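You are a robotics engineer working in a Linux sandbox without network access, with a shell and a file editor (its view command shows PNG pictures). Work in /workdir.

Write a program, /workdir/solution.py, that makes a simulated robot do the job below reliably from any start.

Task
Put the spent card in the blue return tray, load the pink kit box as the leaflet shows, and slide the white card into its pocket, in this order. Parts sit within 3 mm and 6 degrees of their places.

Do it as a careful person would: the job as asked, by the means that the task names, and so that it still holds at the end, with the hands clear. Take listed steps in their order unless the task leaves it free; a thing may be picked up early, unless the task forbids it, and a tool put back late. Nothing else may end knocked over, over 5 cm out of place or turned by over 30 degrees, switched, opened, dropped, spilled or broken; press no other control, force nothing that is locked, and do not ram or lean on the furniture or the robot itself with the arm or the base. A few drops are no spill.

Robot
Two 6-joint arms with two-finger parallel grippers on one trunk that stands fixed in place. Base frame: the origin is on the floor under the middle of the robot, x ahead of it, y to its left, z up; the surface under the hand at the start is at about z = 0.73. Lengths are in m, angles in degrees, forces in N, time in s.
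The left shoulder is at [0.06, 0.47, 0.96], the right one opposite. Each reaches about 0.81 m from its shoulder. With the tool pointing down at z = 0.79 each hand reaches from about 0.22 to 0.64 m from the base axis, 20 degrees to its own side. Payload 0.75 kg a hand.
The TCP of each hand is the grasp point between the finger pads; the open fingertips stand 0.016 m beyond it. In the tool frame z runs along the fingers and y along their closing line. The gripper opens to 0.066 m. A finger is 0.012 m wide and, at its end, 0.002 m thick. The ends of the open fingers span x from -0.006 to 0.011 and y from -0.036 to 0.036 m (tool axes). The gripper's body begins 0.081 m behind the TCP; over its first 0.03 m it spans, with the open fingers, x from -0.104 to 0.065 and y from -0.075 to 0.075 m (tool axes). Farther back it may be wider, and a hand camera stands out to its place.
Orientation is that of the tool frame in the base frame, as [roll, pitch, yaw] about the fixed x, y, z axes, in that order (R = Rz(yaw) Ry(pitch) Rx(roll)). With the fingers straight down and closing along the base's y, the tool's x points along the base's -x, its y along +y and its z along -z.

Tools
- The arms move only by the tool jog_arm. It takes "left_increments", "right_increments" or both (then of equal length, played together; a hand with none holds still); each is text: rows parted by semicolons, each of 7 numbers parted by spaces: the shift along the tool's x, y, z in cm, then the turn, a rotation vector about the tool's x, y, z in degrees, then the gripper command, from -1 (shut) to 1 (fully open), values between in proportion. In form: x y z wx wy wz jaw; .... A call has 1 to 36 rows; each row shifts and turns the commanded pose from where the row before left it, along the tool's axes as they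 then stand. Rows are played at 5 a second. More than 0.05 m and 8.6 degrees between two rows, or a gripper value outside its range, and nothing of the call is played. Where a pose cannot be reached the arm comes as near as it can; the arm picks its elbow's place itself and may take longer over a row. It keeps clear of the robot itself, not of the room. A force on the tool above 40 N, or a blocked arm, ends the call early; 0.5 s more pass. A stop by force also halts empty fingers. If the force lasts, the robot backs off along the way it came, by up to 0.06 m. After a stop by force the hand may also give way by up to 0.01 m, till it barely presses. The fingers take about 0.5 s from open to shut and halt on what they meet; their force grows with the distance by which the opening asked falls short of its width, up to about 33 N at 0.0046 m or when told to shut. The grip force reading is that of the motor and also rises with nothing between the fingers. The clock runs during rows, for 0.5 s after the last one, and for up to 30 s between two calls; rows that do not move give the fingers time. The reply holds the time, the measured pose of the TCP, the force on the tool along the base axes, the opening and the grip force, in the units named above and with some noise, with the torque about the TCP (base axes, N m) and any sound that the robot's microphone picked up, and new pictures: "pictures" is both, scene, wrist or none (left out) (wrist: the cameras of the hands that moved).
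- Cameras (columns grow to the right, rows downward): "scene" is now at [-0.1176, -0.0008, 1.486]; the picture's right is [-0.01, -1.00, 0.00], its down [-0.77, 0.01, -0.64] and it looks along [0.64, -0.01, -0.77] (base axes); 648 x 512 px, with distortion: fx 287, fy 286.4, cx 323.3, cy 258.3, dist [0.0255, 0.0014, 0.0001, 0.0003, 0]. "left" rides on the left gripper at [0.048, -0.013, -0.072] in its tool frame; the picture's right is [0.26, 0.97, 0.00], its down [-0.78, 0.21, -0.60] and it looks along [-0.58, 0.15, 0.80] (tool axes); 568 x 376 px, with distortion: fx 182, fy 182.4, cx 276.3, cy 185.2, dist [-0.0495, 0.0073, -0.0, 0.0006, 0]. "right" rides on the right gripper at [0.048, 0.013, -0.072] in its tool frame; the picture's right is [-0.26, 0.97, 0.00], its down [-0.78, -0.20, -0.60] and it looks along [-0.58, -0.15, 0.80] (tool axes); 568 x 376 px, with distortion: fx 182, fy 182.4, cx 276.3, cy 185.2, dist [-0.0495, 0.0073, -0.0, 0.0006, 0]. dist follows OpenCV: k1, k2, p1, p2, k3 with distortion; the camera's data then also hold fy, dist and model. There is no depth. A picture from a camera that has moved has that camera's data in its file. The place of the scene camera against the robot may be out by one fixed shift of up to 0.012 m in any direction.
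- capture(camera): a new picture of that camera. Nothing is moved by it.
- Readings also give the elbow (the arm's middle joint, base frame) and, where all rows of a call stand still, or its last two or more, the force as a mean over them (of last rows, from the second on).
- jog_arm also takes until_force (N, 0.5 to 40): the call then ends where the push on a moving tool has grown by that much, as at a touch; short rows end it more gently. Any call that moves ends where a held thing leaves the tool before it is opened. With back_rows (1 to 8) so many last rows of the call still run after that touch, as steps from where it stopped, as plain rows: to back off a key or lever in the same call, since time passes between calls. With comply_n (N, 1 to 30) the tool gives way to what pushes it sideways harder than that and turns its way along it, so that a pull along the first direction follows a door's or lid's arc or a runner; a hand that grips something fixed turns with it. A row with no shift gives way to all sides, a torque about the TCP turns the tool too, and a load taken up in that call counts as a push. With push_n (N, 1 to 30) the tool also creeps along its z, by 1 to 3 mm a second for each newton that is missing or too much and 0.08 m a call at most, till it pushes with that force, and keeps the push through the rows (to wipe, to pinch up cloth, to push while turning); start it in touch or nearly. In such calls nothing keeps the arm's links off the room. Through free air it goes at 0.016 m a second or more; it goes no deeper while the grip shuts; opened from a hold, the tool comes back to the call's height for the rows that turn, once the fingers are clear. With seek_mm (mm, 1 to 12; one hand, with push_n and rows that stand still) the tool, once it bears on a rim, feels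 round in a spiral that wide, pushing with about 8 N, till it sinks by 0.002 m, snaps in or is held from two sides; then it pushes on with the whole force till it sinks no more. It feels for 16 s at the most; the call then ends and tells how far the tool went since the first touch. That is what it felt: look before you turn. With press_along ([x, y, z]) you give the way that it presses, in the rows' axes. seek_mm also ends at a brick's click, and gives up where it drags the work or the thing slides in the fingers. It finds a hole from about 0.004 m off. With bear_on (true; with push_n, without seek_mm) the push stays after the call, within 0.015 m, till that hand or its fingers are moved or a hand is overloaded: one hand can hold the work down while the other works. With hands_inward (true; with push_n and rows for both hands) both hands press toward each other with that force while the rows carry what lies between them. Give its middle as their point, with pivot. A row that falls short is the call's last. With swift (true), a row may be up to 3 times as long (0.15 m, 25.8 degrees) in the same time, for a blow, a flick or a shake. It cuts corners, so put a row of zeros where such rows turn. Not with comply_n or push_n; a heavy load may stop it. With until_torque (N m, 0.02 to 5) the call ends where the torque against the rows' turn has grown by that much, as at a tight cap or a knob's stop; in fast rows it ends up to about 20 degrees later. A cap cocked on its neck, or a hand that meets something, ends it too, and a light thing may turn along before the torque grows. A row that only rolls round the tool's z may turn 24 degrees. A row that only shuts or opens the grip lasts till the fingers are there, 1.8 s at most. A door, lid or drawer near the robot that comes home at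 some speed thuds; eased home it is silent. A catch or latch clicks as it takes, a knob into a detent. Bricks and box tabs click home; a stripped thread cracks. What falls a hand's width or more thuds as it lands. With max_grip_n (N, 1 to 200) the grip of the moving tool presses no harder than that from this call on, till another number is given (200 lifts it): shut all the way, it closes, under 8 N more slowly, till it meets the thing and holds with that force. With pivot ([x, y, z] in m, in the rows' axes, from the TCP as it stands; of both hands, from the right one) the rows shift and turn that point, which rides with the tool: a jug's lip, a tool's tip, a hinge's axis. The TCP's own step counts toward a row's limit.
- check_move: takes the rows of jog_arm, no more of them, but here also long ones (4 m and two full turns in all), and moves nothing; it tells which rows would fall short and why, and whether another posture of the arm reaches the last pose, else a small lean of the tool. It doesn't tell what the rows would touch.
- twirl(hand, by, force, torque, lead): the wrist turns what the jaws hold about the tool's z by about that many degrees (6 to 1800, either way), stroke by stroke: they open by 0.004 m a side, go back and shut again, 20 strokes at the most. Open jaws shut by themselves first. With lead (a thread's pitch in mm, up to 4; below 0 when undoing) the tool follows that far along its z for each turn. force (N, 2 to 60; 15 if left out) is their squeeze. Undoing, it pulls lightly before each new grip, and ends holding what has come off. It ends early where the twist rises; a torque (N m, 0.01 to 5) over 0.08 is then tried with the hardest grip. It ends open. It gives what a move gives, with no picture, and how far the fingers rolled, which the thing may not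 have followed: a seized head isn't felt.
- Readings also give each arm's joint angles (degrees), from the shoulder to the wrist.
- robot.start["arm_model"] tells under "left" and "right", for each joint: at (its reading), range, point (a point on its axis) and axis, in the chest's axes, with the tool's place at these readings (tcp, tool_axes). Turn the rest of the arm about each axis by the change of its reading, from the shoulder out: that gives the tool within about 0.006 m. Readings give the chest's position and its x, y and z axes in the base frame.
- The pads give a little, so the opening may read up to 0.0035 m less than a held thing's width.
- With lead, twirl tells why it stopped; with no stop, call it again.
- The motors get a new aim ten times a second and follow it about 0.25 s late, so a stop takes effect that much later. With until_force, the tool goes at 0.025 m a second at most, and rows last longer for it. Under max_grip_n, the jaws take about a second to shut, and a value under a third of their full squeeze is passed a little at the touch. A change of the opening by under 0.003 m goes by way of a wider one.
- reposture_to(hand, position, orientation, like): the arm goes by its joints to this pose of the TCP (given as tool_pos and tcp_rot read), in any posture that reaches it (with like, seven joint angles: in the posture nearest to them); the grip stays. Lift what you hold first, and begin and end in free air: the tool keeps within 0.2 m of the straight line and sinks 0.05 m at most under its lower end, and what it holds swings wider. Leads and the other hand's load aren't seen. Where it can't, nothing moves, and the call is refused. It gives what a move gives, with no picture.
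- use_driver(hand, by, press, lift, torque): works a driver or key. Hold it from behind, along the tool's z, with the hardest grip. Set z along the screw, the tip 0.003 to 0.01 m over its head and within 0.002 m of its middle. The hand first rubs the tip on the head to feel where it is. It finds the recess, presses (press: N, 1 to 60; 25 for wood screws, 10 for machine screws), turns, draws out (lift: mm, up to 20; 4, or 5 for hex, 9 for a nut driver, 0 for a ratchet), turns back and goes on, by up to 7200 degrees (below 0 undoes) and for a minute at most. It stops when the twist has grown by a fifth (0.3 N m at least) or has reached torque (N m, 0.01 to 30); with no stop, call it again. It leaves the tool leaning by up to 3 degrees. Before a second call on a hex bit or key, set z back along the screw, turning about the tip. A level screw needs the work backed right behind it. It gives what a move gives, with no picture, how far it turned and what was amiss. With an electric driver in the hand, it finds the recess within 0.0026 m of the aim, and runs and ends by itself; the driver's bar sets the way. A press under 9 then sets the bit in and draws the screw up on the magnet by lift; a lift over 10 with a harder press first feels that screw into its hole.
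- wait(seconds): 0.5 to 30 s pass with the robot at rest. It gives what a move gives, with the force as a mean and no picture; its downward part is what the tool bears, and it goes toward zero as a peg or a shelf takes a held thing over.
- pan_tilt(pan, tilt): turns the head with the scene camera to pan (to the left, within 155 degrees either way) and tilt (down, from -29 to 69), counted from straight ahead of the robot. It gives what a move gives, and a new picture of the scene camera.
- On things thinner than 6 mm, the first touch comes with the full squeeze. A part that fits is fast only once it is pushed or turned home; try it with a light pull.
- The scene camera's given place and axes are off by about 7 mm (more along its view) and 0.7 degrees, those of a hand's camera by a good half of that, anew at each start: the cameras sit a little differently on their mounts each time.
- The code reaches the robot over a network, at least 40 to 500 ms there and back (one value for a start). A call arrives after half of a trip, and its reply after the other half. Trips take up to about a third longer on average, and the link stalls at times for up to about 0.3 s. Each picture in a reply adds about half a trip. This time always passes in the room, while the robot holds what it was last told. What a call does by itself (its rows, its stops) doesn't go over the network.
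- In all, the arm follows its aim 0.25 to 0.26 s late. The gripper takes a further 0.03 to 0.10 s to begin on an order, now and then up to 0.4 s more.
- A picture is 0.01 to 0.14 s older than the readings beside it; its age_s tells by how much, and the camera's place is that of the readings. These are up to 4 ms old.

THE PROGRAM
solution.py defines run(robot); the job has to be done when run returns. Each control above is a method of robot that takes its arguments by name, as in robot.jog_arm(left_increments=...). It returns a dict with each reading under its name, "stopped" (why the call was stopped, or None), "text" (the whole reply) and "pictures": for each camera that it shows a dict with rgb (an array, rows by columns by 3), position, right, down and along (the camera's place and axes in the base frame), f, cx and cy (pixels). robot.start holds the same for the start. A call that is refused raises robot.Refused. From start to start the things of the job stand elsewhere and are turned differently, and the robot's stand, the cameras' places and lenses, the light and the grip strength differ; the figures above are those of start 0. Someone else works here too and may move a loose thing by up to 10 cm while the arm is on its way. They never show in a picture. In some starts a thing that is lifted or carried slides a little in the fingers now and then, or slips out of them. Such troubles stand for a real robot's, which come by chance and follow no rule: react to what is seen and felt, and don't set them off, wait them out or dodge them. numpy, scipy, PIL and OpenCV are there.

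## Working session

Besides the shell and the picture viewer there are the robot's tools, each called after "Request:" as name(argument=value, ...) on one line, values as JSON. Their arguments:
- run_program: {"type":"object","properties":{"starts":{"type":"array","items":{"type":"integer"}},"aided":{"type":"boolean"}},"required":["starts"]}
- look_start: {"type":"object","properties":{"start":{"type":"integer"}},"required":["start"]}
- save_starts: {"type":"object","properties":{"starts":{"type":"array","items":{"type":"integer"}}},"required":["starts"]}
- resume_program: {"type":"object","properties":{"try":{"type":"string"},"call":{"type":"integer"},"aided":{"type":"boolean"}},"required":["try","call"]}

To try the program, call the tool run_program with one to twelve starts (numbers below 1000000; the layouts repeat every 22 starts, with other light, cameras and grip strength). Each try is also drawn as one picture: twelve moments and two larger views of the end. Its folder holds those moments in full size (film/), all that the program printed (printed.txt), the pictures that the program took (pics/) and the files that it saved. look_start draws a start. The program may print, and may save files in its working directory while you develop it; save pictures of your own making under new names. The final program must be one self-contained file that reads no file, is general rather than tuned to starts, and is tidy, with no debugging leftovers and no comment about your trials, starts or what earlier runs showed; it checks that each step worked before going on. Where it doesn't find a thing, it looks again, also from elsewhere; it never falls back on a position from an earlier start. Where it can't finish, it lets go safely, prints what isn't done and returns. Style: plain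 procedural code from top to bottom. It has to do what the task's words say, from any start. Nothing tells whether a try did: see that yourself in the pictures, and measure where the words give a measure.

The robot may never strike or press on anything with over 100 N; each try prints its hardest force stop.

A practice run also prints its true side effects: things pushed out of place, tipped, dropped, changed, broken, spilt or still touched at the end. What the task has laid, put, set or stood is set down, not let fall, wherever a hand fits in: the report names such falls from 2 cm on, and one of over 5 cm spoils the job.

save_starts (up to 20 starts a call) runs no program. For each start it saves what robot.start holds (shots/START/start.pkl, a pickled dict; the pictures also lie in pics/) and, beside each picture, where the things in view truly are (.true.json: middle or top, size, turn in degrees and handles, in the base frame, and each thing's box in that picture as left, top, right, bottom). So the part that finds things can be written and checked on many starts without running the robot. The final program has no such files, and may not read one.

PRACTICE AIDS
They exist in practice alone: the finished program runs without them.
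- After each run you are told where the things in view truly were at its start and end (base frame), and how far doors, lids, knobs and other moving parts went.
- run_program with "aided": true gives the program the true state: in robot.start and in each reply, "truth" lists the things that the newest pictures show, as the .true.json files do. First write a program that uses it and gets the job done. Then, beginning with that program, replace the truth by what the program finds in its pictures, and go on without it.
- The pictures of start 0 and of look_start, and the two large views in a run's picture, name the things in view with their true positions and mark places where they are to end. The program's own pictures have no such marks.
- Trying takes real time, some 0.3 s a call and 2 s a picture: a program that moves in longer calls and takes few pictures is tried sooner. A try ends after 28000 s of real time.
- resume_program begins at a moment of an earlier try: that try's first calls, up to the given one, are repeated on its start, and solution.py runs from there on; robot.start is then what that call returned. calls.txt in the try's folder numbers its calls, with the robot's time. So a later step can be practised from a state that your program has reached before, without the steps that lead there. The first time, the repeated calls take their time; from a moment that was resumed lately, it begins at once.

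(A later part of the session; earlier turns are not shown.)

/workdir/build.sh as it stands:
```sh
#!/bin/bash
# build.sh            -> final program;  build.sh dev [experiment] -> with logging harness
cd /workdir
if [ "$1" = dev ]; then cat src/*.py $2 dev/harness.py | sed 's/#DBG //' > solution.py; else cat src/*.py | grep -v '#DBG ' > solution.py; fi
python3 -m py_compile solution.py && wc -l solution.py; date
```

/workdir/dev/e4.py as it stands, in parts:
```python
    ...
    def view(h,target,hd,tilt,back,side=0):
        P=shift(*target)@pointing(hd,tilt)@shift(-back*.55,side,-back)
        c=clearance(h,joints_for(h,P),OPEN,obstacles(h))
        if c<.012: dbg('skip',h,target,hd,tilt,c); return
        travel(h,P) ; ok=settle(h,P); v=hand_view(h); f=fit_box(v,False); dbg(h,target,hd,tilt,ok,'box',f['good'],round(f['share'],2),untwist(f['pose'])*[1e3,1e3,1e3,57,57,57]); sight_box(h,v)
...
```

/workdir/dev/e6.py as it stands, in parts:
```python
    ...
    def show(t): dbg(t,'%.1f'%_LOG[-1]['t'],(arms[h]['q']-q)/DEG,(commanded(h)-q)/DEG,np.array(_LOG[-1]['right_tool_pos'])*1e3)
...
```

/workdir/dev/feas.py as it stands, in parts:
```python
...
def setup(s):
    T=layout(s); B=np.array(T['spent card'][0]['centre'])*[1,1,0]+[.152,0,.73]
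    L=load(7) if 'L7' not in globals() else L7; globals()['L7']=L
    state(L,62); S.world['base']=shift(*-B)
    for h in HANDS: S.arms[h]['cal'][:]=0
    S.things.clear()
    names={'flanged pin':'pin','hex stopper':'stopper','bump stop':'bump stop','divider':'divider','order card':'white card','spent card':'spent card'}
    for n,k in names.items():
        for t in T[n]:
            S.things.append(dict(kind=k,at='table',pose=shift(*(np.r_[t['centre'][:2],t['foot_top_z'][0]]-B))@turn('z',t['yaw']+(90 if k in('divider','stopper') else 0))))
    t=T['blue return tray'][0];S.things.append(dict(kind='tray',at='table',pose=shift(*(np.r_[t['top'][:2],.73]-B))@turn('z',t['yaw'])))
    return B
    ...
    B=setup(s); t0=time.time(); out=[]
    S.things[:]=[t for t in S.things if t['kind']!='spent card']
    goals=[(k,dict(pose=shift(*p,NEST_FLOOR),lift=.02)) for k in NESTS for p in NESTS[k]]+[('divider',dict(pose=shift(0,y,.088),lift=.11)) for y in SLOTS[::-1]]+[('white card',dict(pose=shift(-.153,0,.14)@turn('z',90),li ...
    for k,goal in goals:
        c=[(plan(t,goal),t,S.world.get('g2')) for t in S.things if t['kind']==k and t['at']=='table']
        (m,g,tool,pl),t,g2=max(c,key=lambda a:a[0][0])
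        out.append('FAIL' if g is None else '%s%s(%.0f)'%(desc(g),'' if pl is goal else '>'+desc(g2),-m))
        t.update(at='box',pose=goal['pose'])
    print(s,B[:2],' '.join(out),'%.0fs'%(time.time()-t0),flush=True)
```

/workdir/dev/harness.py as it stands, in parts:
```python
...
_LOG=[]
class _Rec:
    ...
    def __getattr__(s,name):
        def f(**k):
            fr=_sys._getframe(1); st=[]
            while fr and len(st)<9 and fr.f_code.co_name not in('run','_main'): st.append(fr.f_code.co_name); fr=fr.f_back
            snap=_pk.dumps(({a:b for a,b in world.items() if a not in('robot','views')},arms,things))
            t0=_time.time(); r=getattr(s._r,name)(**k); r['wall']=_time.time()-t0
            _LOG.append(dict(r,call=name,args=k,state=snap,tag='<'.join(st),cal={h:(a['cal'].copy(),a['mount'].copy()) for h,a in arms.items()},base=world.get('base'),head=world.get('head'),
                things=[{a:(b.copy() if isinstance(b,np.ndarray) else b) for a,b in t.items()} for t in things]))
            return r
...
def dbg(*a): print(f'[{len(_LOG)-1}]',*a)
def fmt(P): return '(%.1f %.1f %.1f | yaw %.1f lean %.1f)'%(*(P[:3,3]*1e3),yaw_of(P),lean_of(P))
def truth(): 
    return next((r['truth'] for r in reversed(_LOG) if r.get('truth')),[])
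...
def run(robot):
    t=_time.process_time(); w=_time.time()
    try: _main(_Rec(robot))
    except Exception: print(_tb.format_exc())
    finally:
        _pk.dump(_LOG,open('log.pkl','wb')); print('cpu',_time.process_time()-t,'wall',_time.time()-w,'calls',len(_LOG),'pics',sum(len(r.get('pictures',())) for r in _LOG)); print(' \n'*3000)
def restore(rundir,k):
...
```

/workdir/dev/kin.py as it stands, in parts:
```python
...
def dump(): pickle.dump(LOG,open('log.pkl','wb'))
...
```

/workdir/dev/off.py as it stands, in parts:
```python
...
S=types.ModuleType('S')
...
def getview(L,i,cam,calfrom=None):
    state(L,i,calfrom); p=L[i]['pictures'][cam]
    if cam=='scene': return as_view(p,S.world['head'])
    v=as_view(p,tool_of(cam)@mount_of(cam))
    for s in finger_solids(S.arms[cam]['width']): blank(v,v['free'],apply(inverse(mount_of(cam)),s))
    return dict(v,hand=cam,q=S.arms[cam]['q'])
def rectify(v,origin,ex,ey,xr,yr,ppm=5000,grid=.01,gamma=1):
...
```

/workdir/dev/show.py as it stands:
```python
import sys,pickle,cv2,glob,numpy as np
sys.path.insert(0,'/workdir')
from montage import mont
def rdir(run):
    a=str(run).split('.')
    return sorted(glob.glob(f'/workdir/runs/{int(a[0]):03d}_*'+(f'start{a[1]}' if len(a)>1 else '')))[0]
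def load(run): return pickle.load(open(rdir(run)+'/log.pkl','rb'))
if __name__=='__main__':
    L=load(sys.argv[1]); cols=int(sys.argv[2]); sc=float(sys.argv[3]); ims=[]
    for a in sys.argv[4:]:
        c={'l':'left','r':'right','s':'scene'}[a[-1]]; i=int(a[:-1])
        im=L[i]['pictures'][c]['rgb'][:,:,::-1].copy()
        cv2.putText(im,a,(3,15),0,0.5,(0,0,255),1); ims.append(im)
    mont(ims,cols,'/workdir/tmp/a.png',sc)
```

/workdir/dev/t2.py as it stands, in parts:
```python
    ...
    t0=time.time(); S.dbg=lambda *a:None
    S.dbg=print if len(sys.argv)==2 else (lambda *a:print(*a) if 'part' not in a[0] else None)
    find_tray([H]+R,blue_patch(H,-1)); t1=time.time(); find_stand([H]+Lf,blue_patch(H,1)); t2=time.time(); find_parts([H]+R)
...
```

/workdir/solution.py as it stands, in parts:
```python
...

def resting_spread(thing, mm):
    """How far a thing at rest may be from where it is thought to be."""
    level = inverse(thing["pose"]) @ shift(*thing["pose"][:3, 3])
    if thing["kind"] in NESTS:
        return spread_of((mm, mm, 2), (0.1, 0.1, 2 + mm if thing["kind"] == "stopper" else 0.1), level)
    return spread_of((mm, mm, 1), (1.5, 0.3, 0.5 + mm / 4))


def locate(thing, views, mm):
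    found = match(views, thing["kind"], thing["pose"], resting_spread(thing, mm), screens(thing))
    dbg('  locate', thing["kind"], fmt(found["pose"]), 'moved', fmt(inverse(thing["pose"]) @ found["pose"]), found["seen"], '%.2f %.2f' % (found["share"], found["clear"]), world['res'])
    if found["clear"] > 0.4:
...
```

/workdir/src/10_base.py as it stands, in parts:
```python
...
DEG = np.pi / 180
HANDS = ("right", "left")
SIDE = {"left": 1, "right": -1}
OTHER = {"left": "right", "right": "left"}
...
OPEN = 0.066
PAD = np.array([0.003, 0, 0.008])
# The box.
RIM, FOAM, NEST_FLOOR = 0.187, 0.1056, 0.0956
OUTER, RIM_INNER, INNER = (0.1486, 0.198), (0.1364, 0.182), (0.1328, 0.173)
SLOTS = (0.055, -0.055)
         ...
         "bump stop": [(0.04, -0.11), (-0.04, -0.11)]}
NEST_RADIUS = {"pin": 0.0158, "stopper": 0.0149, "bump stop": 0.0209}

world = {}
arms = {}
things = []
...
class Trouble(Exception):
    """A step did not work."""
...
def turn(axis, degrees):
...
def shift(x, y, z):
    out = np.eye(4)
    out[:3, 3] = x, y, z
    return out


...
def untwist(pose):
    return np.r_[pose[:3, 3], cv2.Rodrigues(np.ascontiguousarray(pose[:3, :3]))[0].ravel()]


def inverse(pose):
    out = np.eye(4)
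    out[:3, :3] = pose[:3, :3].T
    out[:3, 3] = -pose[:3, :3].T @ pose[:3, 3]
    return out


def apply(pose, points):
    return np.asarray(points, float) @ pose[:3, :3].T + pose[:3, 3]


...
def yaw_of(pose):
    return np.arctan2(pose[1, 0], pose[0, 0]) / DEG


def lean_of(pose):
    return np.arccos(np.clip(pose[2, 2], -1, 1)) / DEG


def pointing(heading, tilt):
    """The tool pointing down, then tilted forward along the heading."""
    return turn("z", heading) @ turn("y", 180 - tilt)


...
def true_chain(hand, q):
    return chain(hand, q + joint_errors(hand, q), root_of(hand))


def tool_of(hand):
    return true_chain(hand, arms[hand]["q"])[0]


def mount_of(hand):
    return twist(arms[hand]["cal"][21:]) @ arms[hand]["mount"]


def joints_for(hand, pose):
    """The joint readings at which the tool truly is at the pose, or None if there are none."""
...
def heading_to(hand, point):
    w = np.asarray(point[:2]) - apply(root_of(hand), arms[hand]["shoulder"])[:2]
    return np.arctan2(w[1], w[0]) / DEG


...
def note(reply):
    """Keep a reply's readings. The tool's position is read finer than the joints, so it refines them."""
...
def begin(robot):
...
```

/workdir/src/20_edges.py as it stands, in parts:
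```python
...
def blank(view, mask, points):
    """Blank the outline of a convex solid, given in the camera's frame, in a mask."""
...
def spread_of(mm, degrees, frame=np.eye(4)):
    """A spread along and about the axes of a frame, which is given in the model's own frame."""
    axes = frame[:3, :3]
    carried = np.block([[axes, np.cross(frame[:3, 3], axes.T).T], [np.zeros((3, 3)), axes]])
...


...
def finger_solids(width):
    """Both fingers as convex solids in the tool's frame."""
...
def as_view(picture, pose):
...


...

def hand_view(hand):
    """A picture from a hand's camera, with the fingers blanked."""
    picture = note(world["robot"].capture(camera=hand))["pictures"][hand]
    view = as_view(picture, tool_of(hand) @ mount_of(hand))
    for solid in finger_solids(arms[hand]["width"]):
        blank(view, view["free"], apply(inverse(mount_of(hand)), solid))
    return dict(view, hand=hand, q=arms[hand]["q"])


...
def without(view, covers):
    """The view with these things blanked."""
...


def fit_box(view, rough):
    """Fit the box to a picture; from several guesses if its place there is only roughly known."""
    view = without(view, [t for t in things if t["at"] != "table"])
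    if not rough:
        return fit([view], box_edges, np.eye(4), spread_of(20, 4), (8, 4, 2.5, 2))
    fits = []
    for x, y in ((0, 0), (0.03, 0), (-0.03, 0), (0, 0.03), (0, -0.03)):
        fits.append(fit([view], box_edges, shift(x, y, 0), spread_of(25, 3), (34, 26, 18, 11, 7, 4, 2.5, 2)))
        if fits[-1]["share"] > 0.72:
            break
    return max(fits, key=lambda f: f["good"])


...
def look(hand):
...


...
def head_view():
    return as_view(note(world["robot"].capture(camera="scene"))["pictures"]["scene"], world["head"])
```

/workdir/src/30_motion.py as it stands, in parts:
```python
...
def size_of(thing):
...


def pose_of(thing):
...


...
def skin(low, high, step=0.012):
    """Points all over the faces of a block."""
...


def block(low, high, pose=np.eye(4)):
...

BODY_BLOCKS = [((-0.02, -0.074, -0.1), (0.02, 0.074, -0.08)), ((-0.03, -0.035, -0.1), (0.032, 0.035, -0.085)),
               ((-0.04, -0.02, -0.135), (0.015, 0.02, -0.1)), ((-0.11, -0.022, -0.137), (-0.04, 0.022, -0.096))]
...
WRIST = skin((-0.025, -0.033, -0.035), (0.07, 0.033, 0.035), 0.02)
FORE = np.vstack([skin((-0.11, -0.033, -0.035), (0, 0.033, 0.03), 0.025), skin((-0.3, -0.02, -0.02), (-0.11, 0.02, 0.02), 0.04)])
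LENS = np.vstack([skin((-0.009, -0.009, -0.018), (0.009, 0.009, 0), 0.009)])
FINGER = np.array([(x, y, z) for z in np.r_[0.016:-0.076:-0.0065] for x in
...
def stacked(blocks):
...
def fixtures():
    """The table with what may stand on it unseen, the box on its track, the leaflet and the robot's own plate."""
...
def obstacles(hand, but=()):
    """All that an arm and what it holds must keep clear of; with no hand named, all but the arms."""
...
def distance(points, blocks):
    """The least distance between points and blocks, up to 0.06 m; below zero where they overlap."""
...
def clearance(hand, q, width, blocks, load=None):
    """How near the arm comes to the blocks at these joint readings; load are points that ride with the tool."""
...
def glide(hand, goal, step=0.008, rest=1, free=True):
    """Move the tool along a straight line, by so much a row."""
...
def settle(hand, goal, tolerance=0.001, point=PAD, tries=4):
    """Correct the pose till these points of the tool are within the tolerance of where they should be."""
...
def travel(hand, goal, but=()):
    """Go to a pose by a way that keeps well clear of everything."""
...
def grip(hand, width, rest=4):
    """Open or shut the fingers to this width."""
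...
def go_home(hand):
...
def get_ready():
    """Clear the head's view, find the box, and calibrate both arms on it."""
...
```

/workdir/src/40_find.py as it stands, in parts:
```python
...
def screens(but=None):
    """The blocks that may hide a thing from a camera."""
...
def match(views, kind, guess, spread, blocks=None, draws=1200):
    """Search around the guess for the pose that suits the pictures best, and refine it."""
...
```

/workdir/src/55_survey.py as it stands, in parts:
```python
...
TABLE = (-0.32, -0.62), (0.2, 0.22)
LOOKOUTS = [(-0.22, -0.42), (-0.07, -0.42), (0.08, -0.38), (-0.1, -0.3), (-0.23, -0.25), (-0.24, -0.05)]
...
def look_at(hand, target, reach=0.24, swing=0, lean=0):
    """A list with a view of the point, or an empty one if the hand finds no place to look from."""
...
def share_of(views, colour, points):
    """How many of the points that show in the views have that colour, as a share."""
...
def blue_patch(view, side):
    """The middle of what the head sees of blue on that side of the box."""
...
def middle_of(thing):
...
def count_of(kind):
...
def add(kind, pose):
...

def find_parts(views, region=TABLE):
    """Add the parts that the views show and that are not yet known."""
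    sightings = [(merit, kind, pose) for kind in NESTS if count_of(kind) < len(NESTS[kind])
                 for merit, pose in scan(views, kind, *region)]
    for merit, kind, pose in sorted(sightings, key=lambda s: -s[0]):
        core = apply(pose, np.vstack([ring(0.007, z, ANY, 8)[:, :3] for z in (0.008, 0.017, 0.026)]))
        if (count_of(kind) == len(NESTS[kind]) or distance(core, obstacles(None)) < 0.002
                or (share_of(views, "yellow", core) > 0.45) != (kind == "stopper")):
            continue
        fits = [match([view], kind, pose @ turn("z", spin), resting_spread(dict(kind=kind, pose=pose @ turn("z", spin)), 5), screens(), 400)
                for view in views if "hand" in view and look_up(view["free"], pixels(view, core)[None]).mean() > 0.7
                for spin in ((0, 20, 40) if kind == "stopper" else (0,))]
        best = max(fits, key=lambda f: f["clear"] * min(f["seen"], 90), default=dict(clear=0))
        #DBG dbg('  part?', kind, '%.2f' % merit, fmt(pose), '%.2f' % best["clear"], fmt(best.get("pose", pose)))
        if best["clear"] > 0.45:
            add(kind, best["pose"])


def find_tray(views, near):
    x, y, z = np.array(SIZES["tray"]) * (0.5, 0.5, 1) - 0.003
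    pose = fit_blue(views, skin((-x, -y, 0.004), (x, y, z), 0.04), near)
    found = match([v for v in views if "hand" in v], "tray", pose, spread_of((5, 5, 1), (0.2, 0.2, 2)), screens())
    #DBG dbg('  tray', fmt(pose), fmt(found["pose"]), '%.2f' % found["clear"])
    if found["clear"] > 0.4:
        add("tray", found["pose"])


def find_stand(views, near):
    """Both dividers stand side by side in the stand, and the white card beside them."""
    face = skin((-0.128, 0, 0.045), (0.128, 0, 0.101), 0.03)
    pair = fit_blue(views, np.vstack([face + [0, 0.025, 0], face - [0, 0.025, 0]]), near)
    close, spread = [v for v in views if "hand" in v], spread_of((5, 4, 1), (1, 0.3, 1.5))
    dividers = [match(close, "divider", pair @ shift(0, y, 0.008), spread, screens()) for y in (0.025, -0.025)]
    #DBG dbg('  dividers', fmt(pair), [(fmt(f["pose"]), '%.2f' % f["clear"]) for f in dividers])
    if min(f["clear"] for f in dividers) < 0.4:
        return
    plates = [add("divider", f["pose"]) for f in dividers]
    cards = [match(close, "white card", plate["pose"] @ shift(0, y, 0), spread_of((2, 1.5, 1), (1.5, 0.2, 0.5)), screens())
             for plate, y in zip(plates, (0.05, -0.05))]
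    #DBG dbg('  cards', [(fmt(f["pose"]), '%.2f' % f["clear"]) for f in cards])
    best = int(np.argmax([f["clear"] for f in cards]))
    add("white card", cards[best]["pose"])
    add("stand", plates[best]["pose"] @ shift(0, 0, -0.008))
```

```bash
cd /workdir && python3 - <<'E'
def sub(p,a,b,n=1):
    s=open(p).read(); assert a in s,(p,a); open(p,'w').write(s.replace(a,b))
B,Ed,M,F,G,SV=['src/'+n for n in('10_base.py','20_edges.py','30_motion.py','40_find.py','50_grasps.py','55_survey.py')]
sub(B,"RIM, FOAM, NEST_FLOOR = 0.187, 0.1056, 0.0956","RIM, FOAM, SLOT_FLOOR = 0.187, 0.1056, 0.074\nPOCKET = (-0.152, 0, 0.14)")
sub(B,'NEST_RADIUS = {','NEST_FLOOR = {"pin": 0.094, "stopper": 0.097, "bump stop": 0.094}\nNEST_RADIUS = {')
sub(Ed,'''    view = without(view, [t for t in things if t["at"] != "table"])''','''    view = without(view, [t for t in things if t["at"] != "rest" or t["kind"] == "spent card"])''')
sub(Ed,'''        blank(view, view["free"], apply(inverse(mount_of(hand)), solid))
    return dict(view, hand=hand''','''        blank(view, view["free"], apply(inverse(mount_of(hand)), solid))
    blank_arm(view, OTHER[hand])
    return dict(view, hand=hand''')
sub(Ed,'''def hand_view(hand):
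    """A picture from a hand's camera, with the fingers blanked."""''','''def blank_arm(view, hand):
    tool, frames = true_chain(hand, arms[hand]["q"])
    solids = [(tool, solid) for solid in finger_solids(arms[hand]["width"]) + [skin(*b, 1) for b in BODY_BLOCKS]]
    for frame, solid in solids + [(tool @ mount_of(hand), LENS), (frames[4], WRIST), (frames[3], FORE), (frames[1], UPPER)]:
        blank(view, view["free"], apply(inverse(view["pose"]) @ frame, solid))


def hand_view(hand):
    """A picture from a hand's camera, with its fingers and the other arm blanked."""''')
sub(Ed,'''    return as_view(note(world["robot"].capture(camera="scene"))["pictures"]["scene"], world["head"])''','''    view = as_view(note(world["robot"].capture(camera="scene"))["pictures"]["scene"], world["head"])
    for hand in HANDS:
        blank_arm(view, hand)
    return view''')
sub(M,"LENS = np.vstack([skin((-0.009, -0.009, -0.018), (0.009, 0.009, 0), 0.009)])","UPPER = skin((-0.04, -0.05, 0), (0.09, 0.05, 0.34), 1)\nLENS = skin((-0.009, -0.009, -0.018), (0.009, 0.009, 0), 0.009)")
sub(SV,"distance(core, obstacles(None)) < 0.002","distance(core, obstacles(None)) < -0.006")
sub(SV,"spread_of((5, 4, 1), (1, 0.3, 1.5))","spread_of((9, 4, 1), (1, 0.3, 1.5))")
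sub(SV,'''def find_parts(views, region=TABLE):''','''def resting_spread(thing, mm):
    """How far a thing at rest may be from where it is thought to be."""
    if thing["kind"] in NESTS:
        level = inverse(thing["pose"]) @ shift(*thing["pose"][:3, 3])
        return spread_of((mm, mm, 2), (0.1, 0.1, 2 + 1.5 * mm if thing["kind"] == "stopper" else 0.1), level)
    if thing["kind"] == "tray":
        return spread_of((mm, mm, 1.5), (0.2, 0.2, mm / 3))
    return spread_of((1.5 * mm, mm, 1.5), (1.5, 0.3, 0.5 + mm / 4))


def find_parts(views, region=TABLE):''')
sub(SV,'''"tray", pose, spread_of((5, 5, 1), (0.2, 0.2, 2)), screens())''','''"tray", pose, resting_spread(dict(kind="tray"), 6), screens())''')
sub(SV,'''        if (count_of(kind) == len(NESTS[kind]) or distance(core, obstacles(None)) < -0.006
                or (share_of(views, "yellow", core) > 0.45) != (kind == "stopper")):
            continue''','''        taken = any(np.linalg.norm(middle_of(t) - core.mean(0)) < 0.024 for t in things if t["kind"] in NESTS)
        if (count_of(kind) == len(NESTS[kind]) or taken or distance(core.mean(0)[None], stacked(fixtures())) < -0.002
                or (share_of(views, "yellow", core) > 0.45) != (kind == "stopper")):
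            continue''')
s=open(SV).read()
s+='''

def survey_parts():
    """Look over the table till all the parts are found, each time from other places."""
    for swing, reach in ((0, 0.24), (40, 0.2), (-40, 0.2)):
        if all(count_of(kind) == len(NESTS[kind]) for kind in NESTS):
            return
        go_home("left")
        go_home("right")
        views = [head_view()]
        world["unseen"] = 0.06
        for x, y in LOOKOUTS:
            views += look_at("right", (x, y, 0.02), reach, swing)
        world["unseen"] = 0
        find_parts(views)


def survey_blue(kind, hand, finder):
    """Find the tray or the stand: roughly by its blue from the head, then closely from the hand on its side."""
    for turned in (0, 25, -25):
        if count_of(kind):
            return
        go_home("left")
        go_home("right")
        views = [head_view()]
        near = blue_patch(views[0], SIDE[hand])
        if near is None:
            near = np.array([0, 0.4 * SIDE[hand], 0.04])
        world["unseen"] = 0.105
        for swing in (-30, 30):
            views += look_at(hand, near, 0.28, swing + turned)
        world["unseen"] = 0
        finder(views, near)
'''
open(SV,'w').write(s)
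E
cat > src/50_grasps.py <<'E'
# ---------------------------------------------------------------- choosing grasps

BACK = 0.045
# Where each kind is gripped: along it, how high, its width there, and what speaks against that place.
HOLDS = {"pin": [(0, 0.039, 0.02, 0)], "stopper": [(0, 0.025, 0.024, 0)],
         "bump stop": [(0, 0.021, 0.04, 0), (0, 0.0425, 0.008, 3)],
         "divider": [(-x, 0.084, 0.003, 40 * x) for x in (0, 0.03, 0.055, 0.075, 0.095)],
         "spent card": [(-x, 0.064, 0.001, 25 * x) for x in (0, 0.03, 0.06)],
         "white card": [(-x, 0.064, 0.001, 25 * x) for x in (0, 0.03, 0.06, 0.09)]}
TILTS = (0, 8, 16, 24, 32, 39, 46, 53, 59, 64, -16, -32)
SYMMETRY = {"pin": 10, "bump stop": 10, "stopper": 60, "divider": 180, "spent card": 180, "white card": 180}
LIFTS = {"pin": 0.022, "stopper": 0.022, "bump stop": 0.022, "divider": 0.04, "white card": 0.04, "spent card": 0.06}
NO_GOOD, DETOUR = -100, 5


def grasps_of(kind):
    """All the ways to hold that kind, each with the thing's pose in the tool's frame."""
    grasps = []
    for hand, (x, z, width, cost), tilt in itertools.product(HANDS, HOLDS[kind], TILTS):
        if kind in NESTS or 0 <= tilt <= 59:
            for spin in range(0, 60, 10) if kind == "stopper" else (0,):
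                tool = turn("z", spin) @ shift(x, 0, z) @ pointing(0, tilt) @ shift(*-PAD)
                grasps.append(dict(hand=hand, kind=kind, pose=inverse(tool), width=width,
                                   cost=cost + (tilt / 40) ** 2 + (tilt < 0)))
    return sorted(grasps, key=lambda grasp: grasp["cost"])


def opening_for(grasp):
    return min(grasp["width"] + 0.018, OPEN)


def comfort(q):
    """How well the arm can steer in this posture, and how far it is from its joints' limits: zero at best."""
    a = q / DEG
    cramped = np.maximum([(32 - a[2]) / 8, (30 - a[4]) / 7, (a[4] - 100) / 8, (a[1] - 61) / 3], 0)
    return -np.square(cramped).sum() - (a[3] / 110) ** 4 - (a[5] / 125) ** 4 - (a[3] / 150) ** 2 - (a[5] / 150) ** 2


def best_tool(grasp, place, blocks):
    """The merit of the best tool pose that has the thing at the place, and that pose. The ways up and back count too."""
    hand, held, found = grasp["hand"], inverse(grasp["pose"]), []
    if place["at"] == "hand":
        others_half = block((-1, -0.5, 0), (1, 0.008, 1), shift(0, place["pose"][1, 3], 0) @ turn("z", 90 - 90 * SIDE[hand]))
        blocks = stacked(list(zip(*blocks)) + [others_half])
    for spin in range(0, 360, SYMMETRY[grasp["kind"]]):
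        tool = place["pose"] @ turn("z", spin) @ held
        q = joints_for(hand, tool)
        if q is not None:
            found.append((comfort(q), spin, tool, q))
    best = NO_GOOD, None
    for ease, _, tool, q in sorted(found, reverse=True):
        if ease <= best[0]:
            break
        others = [joints_for(hand, p) for p in (shift(0, 0, place["lift"]) @ tool, tool @ shift(0, 0, -BACK))]
        if any(other is None for other in others):
            continue
        gap = 0.012
        for posture in [q] + others:
            if gap > 0.001:
                gap = min(gap, clearance(hand, posture, opening_for(grasp), blocks))
        merit = min(ease, comfort(others[0])) - ((0.012 - gap) * 300) ** 2
        if gap > 0.001 and merit > best[0]:
            best = merit, tool
    return best


def place_of(thing):
    return dict(pose=pose_of(thing), lift=LIFTS[thing["kind"]] * (thing["at"] != "hand"), at=thing["at"])


def spots_for(thing):
    """Where a thing may change hands or be gripped anew: free places on the table, or the air for plates."""
    if thing["kind"] not in NESTS:
        return [dict(pose=world["base"] @ shift(0.35, 0, 1.0) @ turn("z", 90), lift=0, at="hand")]
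    others = [t["pose"][:2, 3] for t in things if t is not thing and t["at"] == "rest"]
    places = [(-0.232, y) for y in (0, 0.06, -0.06, 0.12, -0.12, -0.18, -0.26)] + [(-0.215, y) for y in (-0.33, -0.42, -0.5)]
    return [dict(pose=shift(*p, 0), lift=0.025, at="rest") for p in places
            if all(np.linalg.norm(p - other) > 0.06 for other in others)]


def plan(thing, goal):
    """The best first leg of the thing's way to the goal: merit, grasp, tool pose to take it at, and where it goes."""
    blocks, places, memo = obstacles(None, [thing]), [place_of(thing), goal], {}
    grasps = grasps_of(thing["kind"])
    if thing["at"] == "hand":
        grasps = [grasp for grasp in grasps if grasp["hand"] != thing["hand"]]
    else:
        places += spots_for(thing)

    def tool_at(g, p):
        if (g, p) not in memo:
            memo[g, p] = best_tool(grasps[g], places[p], blocks)
        return memo[g, p]

    def leg(a, b, least, barred=None):
        best = least, None
        for g, grasp in enumerate(grasps):
            if grasp["hand"] != barred and -grasp["cost"] > best[0] and tool_at(g, a)[0] - grasp["cost"] > best[0]:
                merit = tool_at(g, a)[0] + tool_at(g, b)[0] - grasp["cost"]
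                if merit > best[0]:
                    best = merit, g
        return best

    best = *leg(1, 0, NO_GOOD * 0.9), 1
    for p in range(2, len(places)):
        second, later = leg(1, p, best[0] + DETOUR)
        if later is not None:
            first, g = leg(0, p, best[0] + DETOUR - second, grasps[later]["hand"] if places[p]["at"] == "hand" else None)
            if g is not None:
                best = first + second - DETOUR, g, p
                #DBG world['g2'] = grasps[later]
    merit, g, p = best
    return (merit, None, None, None) if g is None else (merit, grasps[g], tool_at(g, 0)[1], places[p])
E
cat > src/60_steps.py <<'E'
# ---------------------------------------------------------------- taking and putting

CLEAR = 0.4
NUDGES = [(0, 0), (0, 0), (0.0015, 0), (-0.0015, 0), (0, 0.0015), (0, -0.0015)]
CARD_LEAN = 30


def forget(thing):
    things[:] = [t for t in things if t is not thing]


def feet_of(thing):
    """The points by which a thing's place is judged: the middle of a part's foot, the lower corners of a plate."""
    return np.zeros((1, 3)) if thing["kind"] in NESTS else np.array([[0.5, 0, 0], [-0.5, 0, 0]]) * size_of(thing)


def locate(thing, views, spread):
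    """Measure where a thing is. Tells whether it was there."""
    found = match(views, thing["kind"], pose_of(thing), spread, screens(thing))
    #DBG dbg('  locate', thing["kind"], fmt(found["pose"]), 'moved', untwist(inverse(pose_of(thing)) @ found["pose"]) * [1e3, 1e3, 1e3, 57, 57, 57], found["seen"], '%.2f %.2f' % (found["share"], found["clear"]), world['res'][:2], 'w %.1f' % (arms[thing['hand']]['width'] * 1e3) if thing['at'] == 'hand' else '')
    if found["clear"] > CLEAR:
        thing["pose"] = inverse(tool_of(thing["hand"])) @ found["pose"] if thing["at"] == "hand" else found["pose"]
    return found["clear"] > CLEAR


def check_hold(hand, cameras):
    """Measure with these hands' cameras how the thing sits in the fingers."""
    thing, views = arms[hand]["held"], [look(camera) for camera in cameras]
    pads = inverse(thing["pose"]) @ shift(*PAD)
    for slide in (1, 3):
        if locate(thing, views, spread_of((2.5 * slide, 0.7, 2.5 * slide), (1, 3 * slide, 1.5), pads)):
            return
    raise Trouble(f"the {thing['kind']} does not show in the {hand} hand")


def let_go(hand):
    """Open the fingers and draw them back."""
    thing = arms[hand]["held"]
    arms[hand]["held"] = None
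    if thing["hand"] == hand:
        thing.update(pose=pose_of(thing), at="rest")
    grip(hand, min(thing["width"] + 0.016, OPEN))
    glide(hand, tool_of(hand) @ shift(0, 0, -BACK), free=False)


def take(thing, grasp, tool):
    """Grip a thing where it rests, or out of the other hand. Gives False if it has to be planned for anew."""
    hand, planned, views = grasp["hand"], pose_of(thing), []
    giver = thing["hand"] if thing["at"] == "hand" else None
    grip(hand, opening_for(grasp), rest=0)
    travel(hand, tool @ shift(0, 0, -BACK))
    for back, mm in ((0.02, 6), (0, 2)):
        views.append(look(hand))
        if not locate(thing, views, resting_spread(thing, mm)):
            if not giver:
                forget(thing)
            raise Trouble(f"the {thing['kind']} is not where it was")
        moved = untwist(inverse(planned) @ pose_of(thing))
        if back and (np.linalg.norm(moved[:3]) > 0.02 or np.linalg.norm(moved[3:]) > 7 * DEG):
            return False
        goal = pose_of(thing) @ inverse(planned) @ tool @ shift(0, 0, -back)
        glide(hand, goal)
    settle(hand, goal, 0.0015)
    grip(hand, 0)
    if not -0.0045 < arms[hand]["width"] - grasp["width"] < 0.003:
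        grip(hand, opening_for(grasp))
        glide(hand, tool_of(hand) @ shift(0, 0, -BACK), free=False)
        raise Trouble(f"the {hand} hand missed the {thing['kind']}")
    held, pinched = inverse(tool_of(hand)) @ pose_of(thing), apply(inverse(grasp["pose"]), PAD)
    if not giver:
        thing["origin"] = place_of(thing)
    thing.update(at="hand", hand=hand, pose=shift(0, -apply(held, pinched)[1], 0) @ held, width=grasp["width"])
    arms[hand]["held"] = thing
    if giver:
        let_go(giver)
        go_home(giver)
    else:
        glide(hand, shift(0, 0, LIFTS[thing["kind"]]) @ tool_of(hand), free=False)
    check_hold(hand, [hand])
    return True


def way_in(kind, place):
    """The stages of the last stretch as shifts from the place, each with how closely it is to be held."""
    if place["at"] == "rest":
        return [((0, 0, place["lift"]), 0.002), ((0, 0, -0.002), None)]
    if kind in NESTS:
        depth = FOAM - NEST_FLOOR[kind]
        return [((0, 0, depth + 0.011), 0.002), ((0, 0, depth + 0.007), 0.0008), ((0, 0, -0.001), None)]
    if kind == "divider":
        return [((0, 0, 0.122), 0.002), ((0, 0, 0.11), 0.001), ((0, 0, 0.085), None), ((0, 0, 0.04), 0.0012),
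                ((0, 0, 0.018), None), ((0, 0, 0.001), None)]
    return [((-0.006, 0, 0.058), 0.002), ((-0.006, 0, 0.05), 0.001), ((0.002, 0, 0.041), None), ((0.002, 0, 0.028), None),
            ((0.001, 0, 0), None)]


def lower(hand, goal, stages, cameras):
    """Bring the held thing down stage by stage, measuring at each. Where it catches, go back up and aim anew."""
    thing = arms[hand]["held"]
    feet, k, snags = feet_of(thing), 0, 0
    while k < len(stages):
        offset, tolerance = stages[k]
        pose = shift(*NUDGES[snags], 0) @ shift(*offset) @ goal

        def too_high():
            return (apply(pose_of(thing), feet) - apply(pose, feet))[:, 2].max()

        if k or snags:
            glide(hand, pose @ inverse(thing["pose"]), 0.004, free=False)
            if too_high() > 0.0025:
                glide(hand, shift(0, 0, -0.001) @ pose @ inverse(thing["pose"]), 0.004, free=False)
        #DBG dbg('  stage', k, (apply(pose_of(thing), feet) - apply(pose, feet)).ravel() * 1e3, _LOG[-1].get(hand + '_contact_force'))
        check_hold(hand, cameras)
        if tolerance:
            settle(hand, pose @ inverse(thing["pose"]), tolerance, apply(thing["pose"], feet))
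        elif too_high() > 0.005:
            snags += 1
            #DBG dbg('  SNAG', too_high())
            if snags == len(NUDGES):
                glide(hand, shift(*stages[0][0]) @ goal @ inverse(thing["pose"]), free=False)
                raise Trouble(f"the {thing['kind']} does not go in")
            k = max(j for j in range(k) if stages[j][1]) - 1
        k += 1


def is_seated(thing, place):
    miss = inverse(place["pose"]) @ thing["pose"]
    spin = yaw_of(miss) % SYMMETRY[thing["kind"]]
    feet = apply(miss @ turn("z", -round(yaw_of(miss) / 180) * 180), feet_of(thing)) - feet_of(thing)
    if thing["kind"] == "stopper" and min(spin, 60 - spin) > 4.5:
        return False
    return np.abs(feet[:, 2]).max() < 0.004 and np.abs(feet[:, :2]).max() < 0.006 and lean_of(miss) < 7


def hover(hand, place):
    """Carry the held thing over the place. Gives the pose that it is to have there."""
    thing = arms[hand]["held"]
    tool = best_tool(thing, place, obstacles(None, [thing]))[1]
    if tool is None:
        raise Trouble(f"the {hand} hand cannot bring the {thing['kind']} to its place")
    travel(hand, shift(0, 0, place["lift"]) @ tool)
    return tool @ thing["pose"]


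def put(hand, place):
    """Set the held thing into the place, let go, and see how it sits."""
    thing, cameras = arms[hand]["held"], [hand]
    goal = hover(hand, place)
    if place["at"] == "hand":
        return
    if thing["kind"] not in NESTS and look_at(OTHER[hand], (*goal[:2, 3], 0.19), 0.26, 0, 45):
        cameras.append(OTHER[hand])
    lower(hand, goal, way_in(thing["kind"], place), cameras)
    let_go(hand)
    if place["at"] == "rest":
        thing["pose"] = goal
    elif locate(thing, [look(camera) for camera in cameras], spread_of((1.5, 1.5, 2), 1.5)) and is_seated(thing, place):
        thing["at"], place["filled"] = "goal", True


def tray_place():
    """Where the spent card is set on its edge: along the tray's far side, leaning toward the robot."""
    tray = next(t for t in things if t["kind"] == "tray")["pose"]
    outward = turn("z", heading_to("right", tray[:3, 3]))[:3, 0]
    tray = tray @ turn("z", 0 if tray[:3, 1] @ outward > 0 else 180)
    return dict(pose=tray @ shift(0, 0.038, 0.003) @ turn("x", CARD_LEAN), lift=0.07, at="goal", tray=tray)


def lay_card(hand):
    """Set the card's lower edge on the tray's floor and let the card sink down on one finger."""
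    card, tray = arms[hand]["held"], next(t for t in things if t["kind"] == "tray")
    hover(hand, tray_place())
    if not locate(tray, [look(hand)], resting_spread(tray, 6)):
        forget(tray)
        raise Trouble("the tray is not where it was")
    place = tray_place()
    goal = min((place["pose"] @ turn("z", spin) for spin in (0, 180)), key=lambda p: -p[:3, 0] @ pose_of(card)[:3, 0])
    check_hold(hand, [hand])
    tool = goal @ inverse(card["pose"])
    settle(hand, shift(0, 0, 0.05) @ tool, 0.0015, apply(card["pose"], feet_of(card)))
    glide(hand, shift(0, 0, 0.008) @ tool, 0.005)
    settle(hand, shift(0, 0, 0.008) @ tool, 0.0015, apply(card["pose"], feet_of(card)))
    glide(hand, tool, 0.003, free=False)
    #DBG check_hold(hand, [hand]); head_view()
    card.update(pose=place["tray"] @ shift(0, 0.038, 0.004) @ turn("x", 90), at="goal")
    arms[hand]["held"] = None
    grip(hand, 0.03)
    #DBG look(hand)
    across = place["tray"][:3, 1]
    glide(hand, shift(*(-0.016 * across - [0, 0, 0.022])) @ tool, 0.003, free=False)
    #DBG look(hand)
    glide(hand, shift(*(-0.034 * across - [0, 0, 0.008])) @ tool, 0.003, free=False)
    #DBG look(hand)
    glide(hand, shift(0, 0, 0.06) @ tool_of(hand), free=False)
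    views = look_at(hand, apply(place["tray"], (0, 0, 0)), 0.2)
    inside = apply(place["tray"], skin((-0.095, -0.025, 0.005), (0.095, 0.025, 0.005)))
    #DBG dbg('  yellow', share_of(views, "yellow", inside))
    if share_of(views, "yellow", inside) < 0.35:
        raise Trouble("the spent card does not lie in the tray")
E
cat > src/70_run.py <<'E'
# ---------------------------------------------------------------- the job

def places_in_order():
    """What goes where, in the leaflet's order; far nests before near ones."""
    places = [dict(kind=kind, pose=shift(x, y, NEST_FLOOR[kind]), lift=FOAM - NEST_FLOOR[kind] + 0.012)
              for kind in NESTS for x, y in NESTS[kind]]
    places += [dict(kind="divider", pose=shift(0, y, SLOT_FLOOR), lift=0.124) for y in SLOTS[::-1]]
    places.append(dict(kind="white card", pose=shift(*POCKET) @ turn("y", -3) @ turn("z", 90), lift=0.06))
    return [dict(place, at="goal", filled=False) for place in places]


def return_spent_card():
    card = next(t for t in things if t["kind"] == "spent card")
    for _ in range(4):
        survey_blue("tray", "right", find_tray)
        if card["at"] == "rest":
            _, grasp, tool, _ = plan(card, tray_place())
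            #DBG dbg('PLAN card', grasp and grasp['hand'], grasp and fmt(tool))
            go_home(OTHER[grasp["hand"]])
            if not take(card, grasp, tool):
                continue
        return lay_card(card["hand"])


def fill(place):
    """Bring a thing of the right kind to the place, by as many legs as it takes."""
    kind = place["kind"]
    for _ in range(8):
        if place["filled"]:
            return
        if kind in NESTS:
            survey_parts()
        free = [t for t in things if t["kind"] == kind and t["at"] == "hand"]
        free = free or [t for t in things if t["kind"] == kind and t["at"] == "rest"]
        (merit, grasp, tool, target), thing = max(((plan(t, place), t) for t in free), key=lambda p: p[0][0])
        #DBG dbg('PLAN', kind, fmt(place['pose']), '%.1f' % merit, grasp and (grasp['hand'], grasp['width'], fmt(tool), '->', target['at'], fmt(target['pose'])))
        if grasp is None:
            raise Trouble(f"no hand can bring a {kind} to its place")
        if thing["at"] != "hand":
            go_home(OTHER[grasp["hand"]])
        if take(thing, grasp, tool):
            put(grasp["hand"], target)
        #DBG tell(kind)


def run(robot):
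    begin(robot)
    add("spent card", shift(*POCKET) @ turn("z", 90))
    get_ready()
    survey_blue("stand", "left", find_stand)
    survey_blue("tray", "right", find_tray)
    survey_parts()
    #DBG [dbg(t['kind'], fmt(t['pose'])) for t in things]
    return_spent_card()
    #DBG tell('spent card')
    for place in places_in_order():
        fill(place)
    for hand in HANDS:
        go_home(hand)
E
cat >> dev/harness.py <<'E'
def tell(kind):
    n={'pin':'flanged pin','stopper':'hex stopper','white card':'order card'}.get(kind,kind)
    T0=_LOG[0].get('truth0') or _LOG[0].get('truth')
    if not T0: return
    c=[t for t in T0 if t['name']=='spent card'][0]; B=np.array(c['centre'])*[1,1,0]+[.152,0,.73]
    dbg('  truth',[(np.round((np.r_[t['centre'][:2],t['foot_top_z'][0]]-B)*1e3).astype(int).tolist(),t['yaw'],t['tilt']) for t in truth() if t['name']==n and 'centre' in t])
E
python3 - <<'E'
p='/workdir/dev/harness.py'; s=open(p).read()
# keep logs small: pictures as PNG-free jpeg-less references are big, so compress them
s=s.replace("_pk.dump(_LOG,open('log.pkl','wb'))","_dump()")
s+='''
def _dump():
    out=[]
    for r in _LOG:
        r=dict(r)
        if r.get('pictures'): r['pictures']={c:dict(p,rgb=cv2.imencode('.jpg',p['rgb'],[cv2.IMWRITE_JPEG_QUALITY,97,cv2.IMWRITE_JPEG_SAMPLING_FACTOR,cv2.IMWRITE_JPEG_SAMPLING_FACTOR_444])[1]) for c,p in r['pictures'].items()}
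        out.append(r)
    _pk.dump(out,open('log.pkl','wb'))
'''
s=s.replace("snap=_pk.dumps(({a:b for a,b in world.items() if a not in('robot','views')},arms,things))","snap=_pk.dumps(({a:b for a,b in world.items() if a not in('robot','views')},arms,things)) if name!='capture' and any(n in st for n in('travel','grip')) else None")
open(p,'w').write(s)
p='/workdir/dev/show.py'; s=open(p).read()
s=s.replace("def load(run): return pickle.load(open(rdir(run)+'/log.pkl','rb'))",'''class Pic(dict):
    def __getitem__(s,k):
        v=dict.__getitem__(s,k)
        return cv2.imdecode(v,1) if k=='rgb' and v.ndim<3 else v
def load(run):
    L=pickle.load(open(rdir(run)+'/log.pkl','rb'))
    for r in L:
        if r.get('pictures'): r['pictures']={c:Pic(p) for c,p in r['pictures'].items()}
    return L''')
s=s.replace("c={'l':'left','r':'right','s':'scene'}[a[-1]]; i=int(a[:-1])","i=int(a.rstrip('lrs')); c={'l':'left','r':'right','s':'scene'}.get(a[-1]) or list(L[i]['pictures'])[0]")
open(p,'w').write(s)
p='/workdir/dev/off.py'; s=open(p).read()
s=s.replace("p=L[i]['pictures'][cam]\n","p=L[i]['pictures'][cam]; p=dict(p,rgb=p['rgb'])\n")
s=s.replace("    return dict(v,hand=cam","    blank_arm(v,OTHER[cam])\n    return dict(v,hand=cam")
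s=s.replace("S.dbg=print","S.dbg=print; S.world['res']=(0,0)")
open(p,'w').write(s)
p='/workdir/dev/feas.py'; s=open(p).read()
s=s.replace("at='table'","at='rest'").replace("t['at']=='table'","t['at']=='rest'").replace("at='box'","at='goal'")
i=s.index("    S.things[:]=[t for t in S.things if t['kind']!='spent card']"); j=s.index("    for k,goal in goals")
s=s[:i]+"""    d=[t for t in S.things if t['kind']=='divider']; w=[t for t in S.things if t['kind']=='white card'][0]
    S.things.append(dict(kind='stand',at='rest',pose=min(d,key=lambda t:np.linalg.norm(t['pose'][:3,3]-w['pose'][:3,3]))['pose']@shift(0,0,-.008)))
    goals=[('spent card',tray_place())]+[(p['kind'],p) for p in places_in_order()]
"""+s[j:]
open(p,'w').write(s)
E
python3 dev/t2.py 5 18 19 | grep -v '^  '; (python3 dev/feas.py 0 1 2 3 4 5 6 7 8 9 10 > tmp/f1.txt &  python3 dev/feas.py 11 12 13 14 15 16 17 18 19 20 21 > tmp/f2.txt; wait); cat tmp/f1.txt tmp/f2.txt
```

```text
5 13 tra(4,3,z-4,0°) div(-5,-4,z10,-0°) div(-0,-2,z9,-0°) whi(-1,-1,z9,-1°) sta(-0,-2,z1,-0°) pin(-1,1,z0,-0°) bum(-2,1,z2,-0°) bum(1,1,z-0,0°) pin(-1,-1,z-0,0°) pin(-1,2,z-0,0°) sto(1,-4,z3,1°) sto(-1,-4,z1,-1°) sto(1,3,z3,-13°) 1.8 0.9 12.0
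18 13 tra(6,5,z-1,-0°) div(-11,-8,z10,-0°) div(1,-2,z9,0°) whi(1,-3,z9,0°) sta(1,-2,z1,0°) bum(1,-5,z-1,0°) pin(3,2,z1,-0°) pin(4,-5,z1,0°) bum(4,1,z-0,-0°) sto(3,-3,z1,-2°) pin(4,3,z2,-0°) sto(2,1,z6,0°) sto(2,3,z2,-0°) 1.5 0.9 13.4
19 13 tra(3,4,z4,-0°) div(-0,-3,z8,0°) div(-7,-2,z9,0°) whi(-2,-3,z13,-0°) sta(-0,-3,z0,0°) sto(5,1,z1,2°) bum(4,5,z1,0°) bum(8,-1,z-1,0°) sto(7,0,z3,-0°) pin(3,2,z1,0°) pin(8,-3,z2,0°) pin(3,1,z3,0°) sto(1,2,z2,-0°) 1.5 0.8 12.2
0 [0.57 0.  ] R16@0(2) R16>L32(6) R0>L24(6) R0>L0(6) R53(8) R32(7) R-32>R24(16) R24s(5) R8s(4) L16@-95>R32@-75(18) L16@-95(8) L16@0(2) 8s
1 [0.52 0.05] R8@-60(4) L46(4) R0>L0(6) R0>L0(6) R53(8) R32(6) R24(5) R24s(6) R8s(4) L46@0(9) L24@0(1) L0@0(1) 9s
2 [ 0.57 -0.05] R8@0(2) R8>L39(15) R46(4) R16>L8(7) R39(6) R24(5) R8(3) R16s(4) R0s(3) L24@-94>R32@-75(16) L39@-75(23) L24@0(3) 6s
3 [0.52 0.05] R8@-60(4) R0>L24(6) R0>L0(6) R0>L0(6) L32(6) R32(6) R24(6) R24s(4) R8s(3) L24@-94(10) L24@0(1) L0@0(1) 11s
4 [0.57 0.  ] R8@-30(4) R0>L32(7) R0>L24(6) R39>L8(9) R53(9) L32(4) R24(5) R24s(4) R8s(3) L24@-94>R32@-75(17) L24@-75(5) L16@0(2) 9s
5 [0.57 0.05] R16@-60(5) L32(1) R0>L16(6) R0>L0(6) L39(6) R46(7) R32>L24(13) R32s(5) R16s(3) L39@-75(20) L16@-55(3) L0@0(1) 11s
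6 [ 0.52 -0.05] R0@0(2) R53(5) R39(5) R32(4) R32(5) R16(4) R0(3) R8s(3) R0s(3) L24@-94>R32@-75(16) L24@-94(8) L16@0(2) 9s
7 [0.52 0.05] R8@-60(3) R0>L16(6) R0>L16(6) R0>L0(6) L39(7) R32(6) R24(6) R24s(4) R8s(4) L46@0(7) L16@0(1) L0@0(1) 11s
8 [ 0.52 -0.05] R0@0(1) L32(5) R39(4) R24(3) R32(6) R16(3) R0(3) R8s(3) R-32s(15) L32@-75>R32@-75(16) L46@0(4) L16@0(2) 10s
9 [0.52 0.05] R8@-60(6) R0>L16(6) R0>L16(6) R-32>L0(8) R53(6) R32(5) R24(4) R24s(4) R8s(4) L46@0(6) L16@0(1) L0@0(1) 14s
10 [0.52 0.  ] R8@0(2) R0>L24(6) R46(6) R0>L0(6) R39(6) R24(4) R16(4) R16s(3) R0s(3) L24@-94>R32@-75(16) L24@-29(3) L8@0(1) 9s
11 [0.52 0.05] R8@-60(4) R0>L24(6) R0>L24(6) R39>L8(9) R53(8) R32(6) L32(12) R24s(4) R8s(3) L46@0(12) L16@0(1) L0@0(1) 15s
12 [0.57 0.  ] R16@0(2) R0>L32(6) R8>L24(6) R39>L8(10) R53(7) R32(6) L32>R24(16) R24s(4) R8s(3) L24@-94>R32@-75(17) L24@-75(8) L16@0(2) 9s
13 [0.57 0.  ] R0@-60(9) L32(1) R0>L24(6) R39>L8(8) R53(6) R32(6) R24(5) R24s(4) R8s(3) L24@-94>R32@-75(15) L24@-75(4) L16@0(2) 7s
14 [0.57 0.  ] R8@-30(3) L32(1) L39(2) R0>L0(6) R53(8) R32(6) R46(12) R24s(4) R8s(4) L24@-94>R32@-75(16) L24@-75(7) L16@0(2) 7s
15 [0.57 0.  ] R8@-30(3) R8>L32(6) R24>L16(8) R39>L8(10) R53(7) R32(6) R24(5) R24s(5) R8s(4) L24@-94>R32@-75(16) L24@-75(5) L16@0(2) 8s
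16 [0.52 0.1 ] R16@-60(5) L32(1) R16>L16(6) R0>L0(6) L24(3) R46(7) R0>L0(9) R32s(7) R-16s(11) L32@0(1) L8@0(0) L0@0(1) 18s
17 [0.57 0.  ] R8@-30(3) R0>L32(7) R0>L24(6) R0>L0(6) R53(7) R32(5) R-32>L24(12) R24s(4) R24s(5) L16@-95>R32@-75(17) L24@-75(7) L16@0(2) 7s
18 [0.62 0.05] R39@0(6) R16>L46(9) R0>L32(6) R16>L0(7) R24>L53(14) L46(7) R24>L24(10) FAIL R24s(8) FAIL L46@0(3) L16@0(2) 7s
19 [0.62 0.  ] R16@-60(4) R32>L64(25) R0>L32(6) R32>L8(16) FAIL R46(6) FAIL R39s(8) R16s(3) L24@-94>R39@-75(24) L39@-75(16) FAIL 6s
20 [0.52 0.05] R8@-60(5) R0>L16(6) R0>L0(6) R0>L0(6) R53(8) R32(7) R24(6) R24s(4) R8s(3) L24@-94(14) L16@0(1) L0@0(1) 9s
21 [0.57 0.  ] R8@-30(3) L32(5) R0>L24(6) R0>L0(6) R53(7) R32(5) R24(5) R24s(4) R8s(3) L24@-94>R32@-75(15) L24@-75(4) L16@0(2) 6s
```

```bash
cd /workdir && ./build.sh dev
```

```text
1652 solution.py
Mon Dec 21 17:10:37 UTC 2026
```

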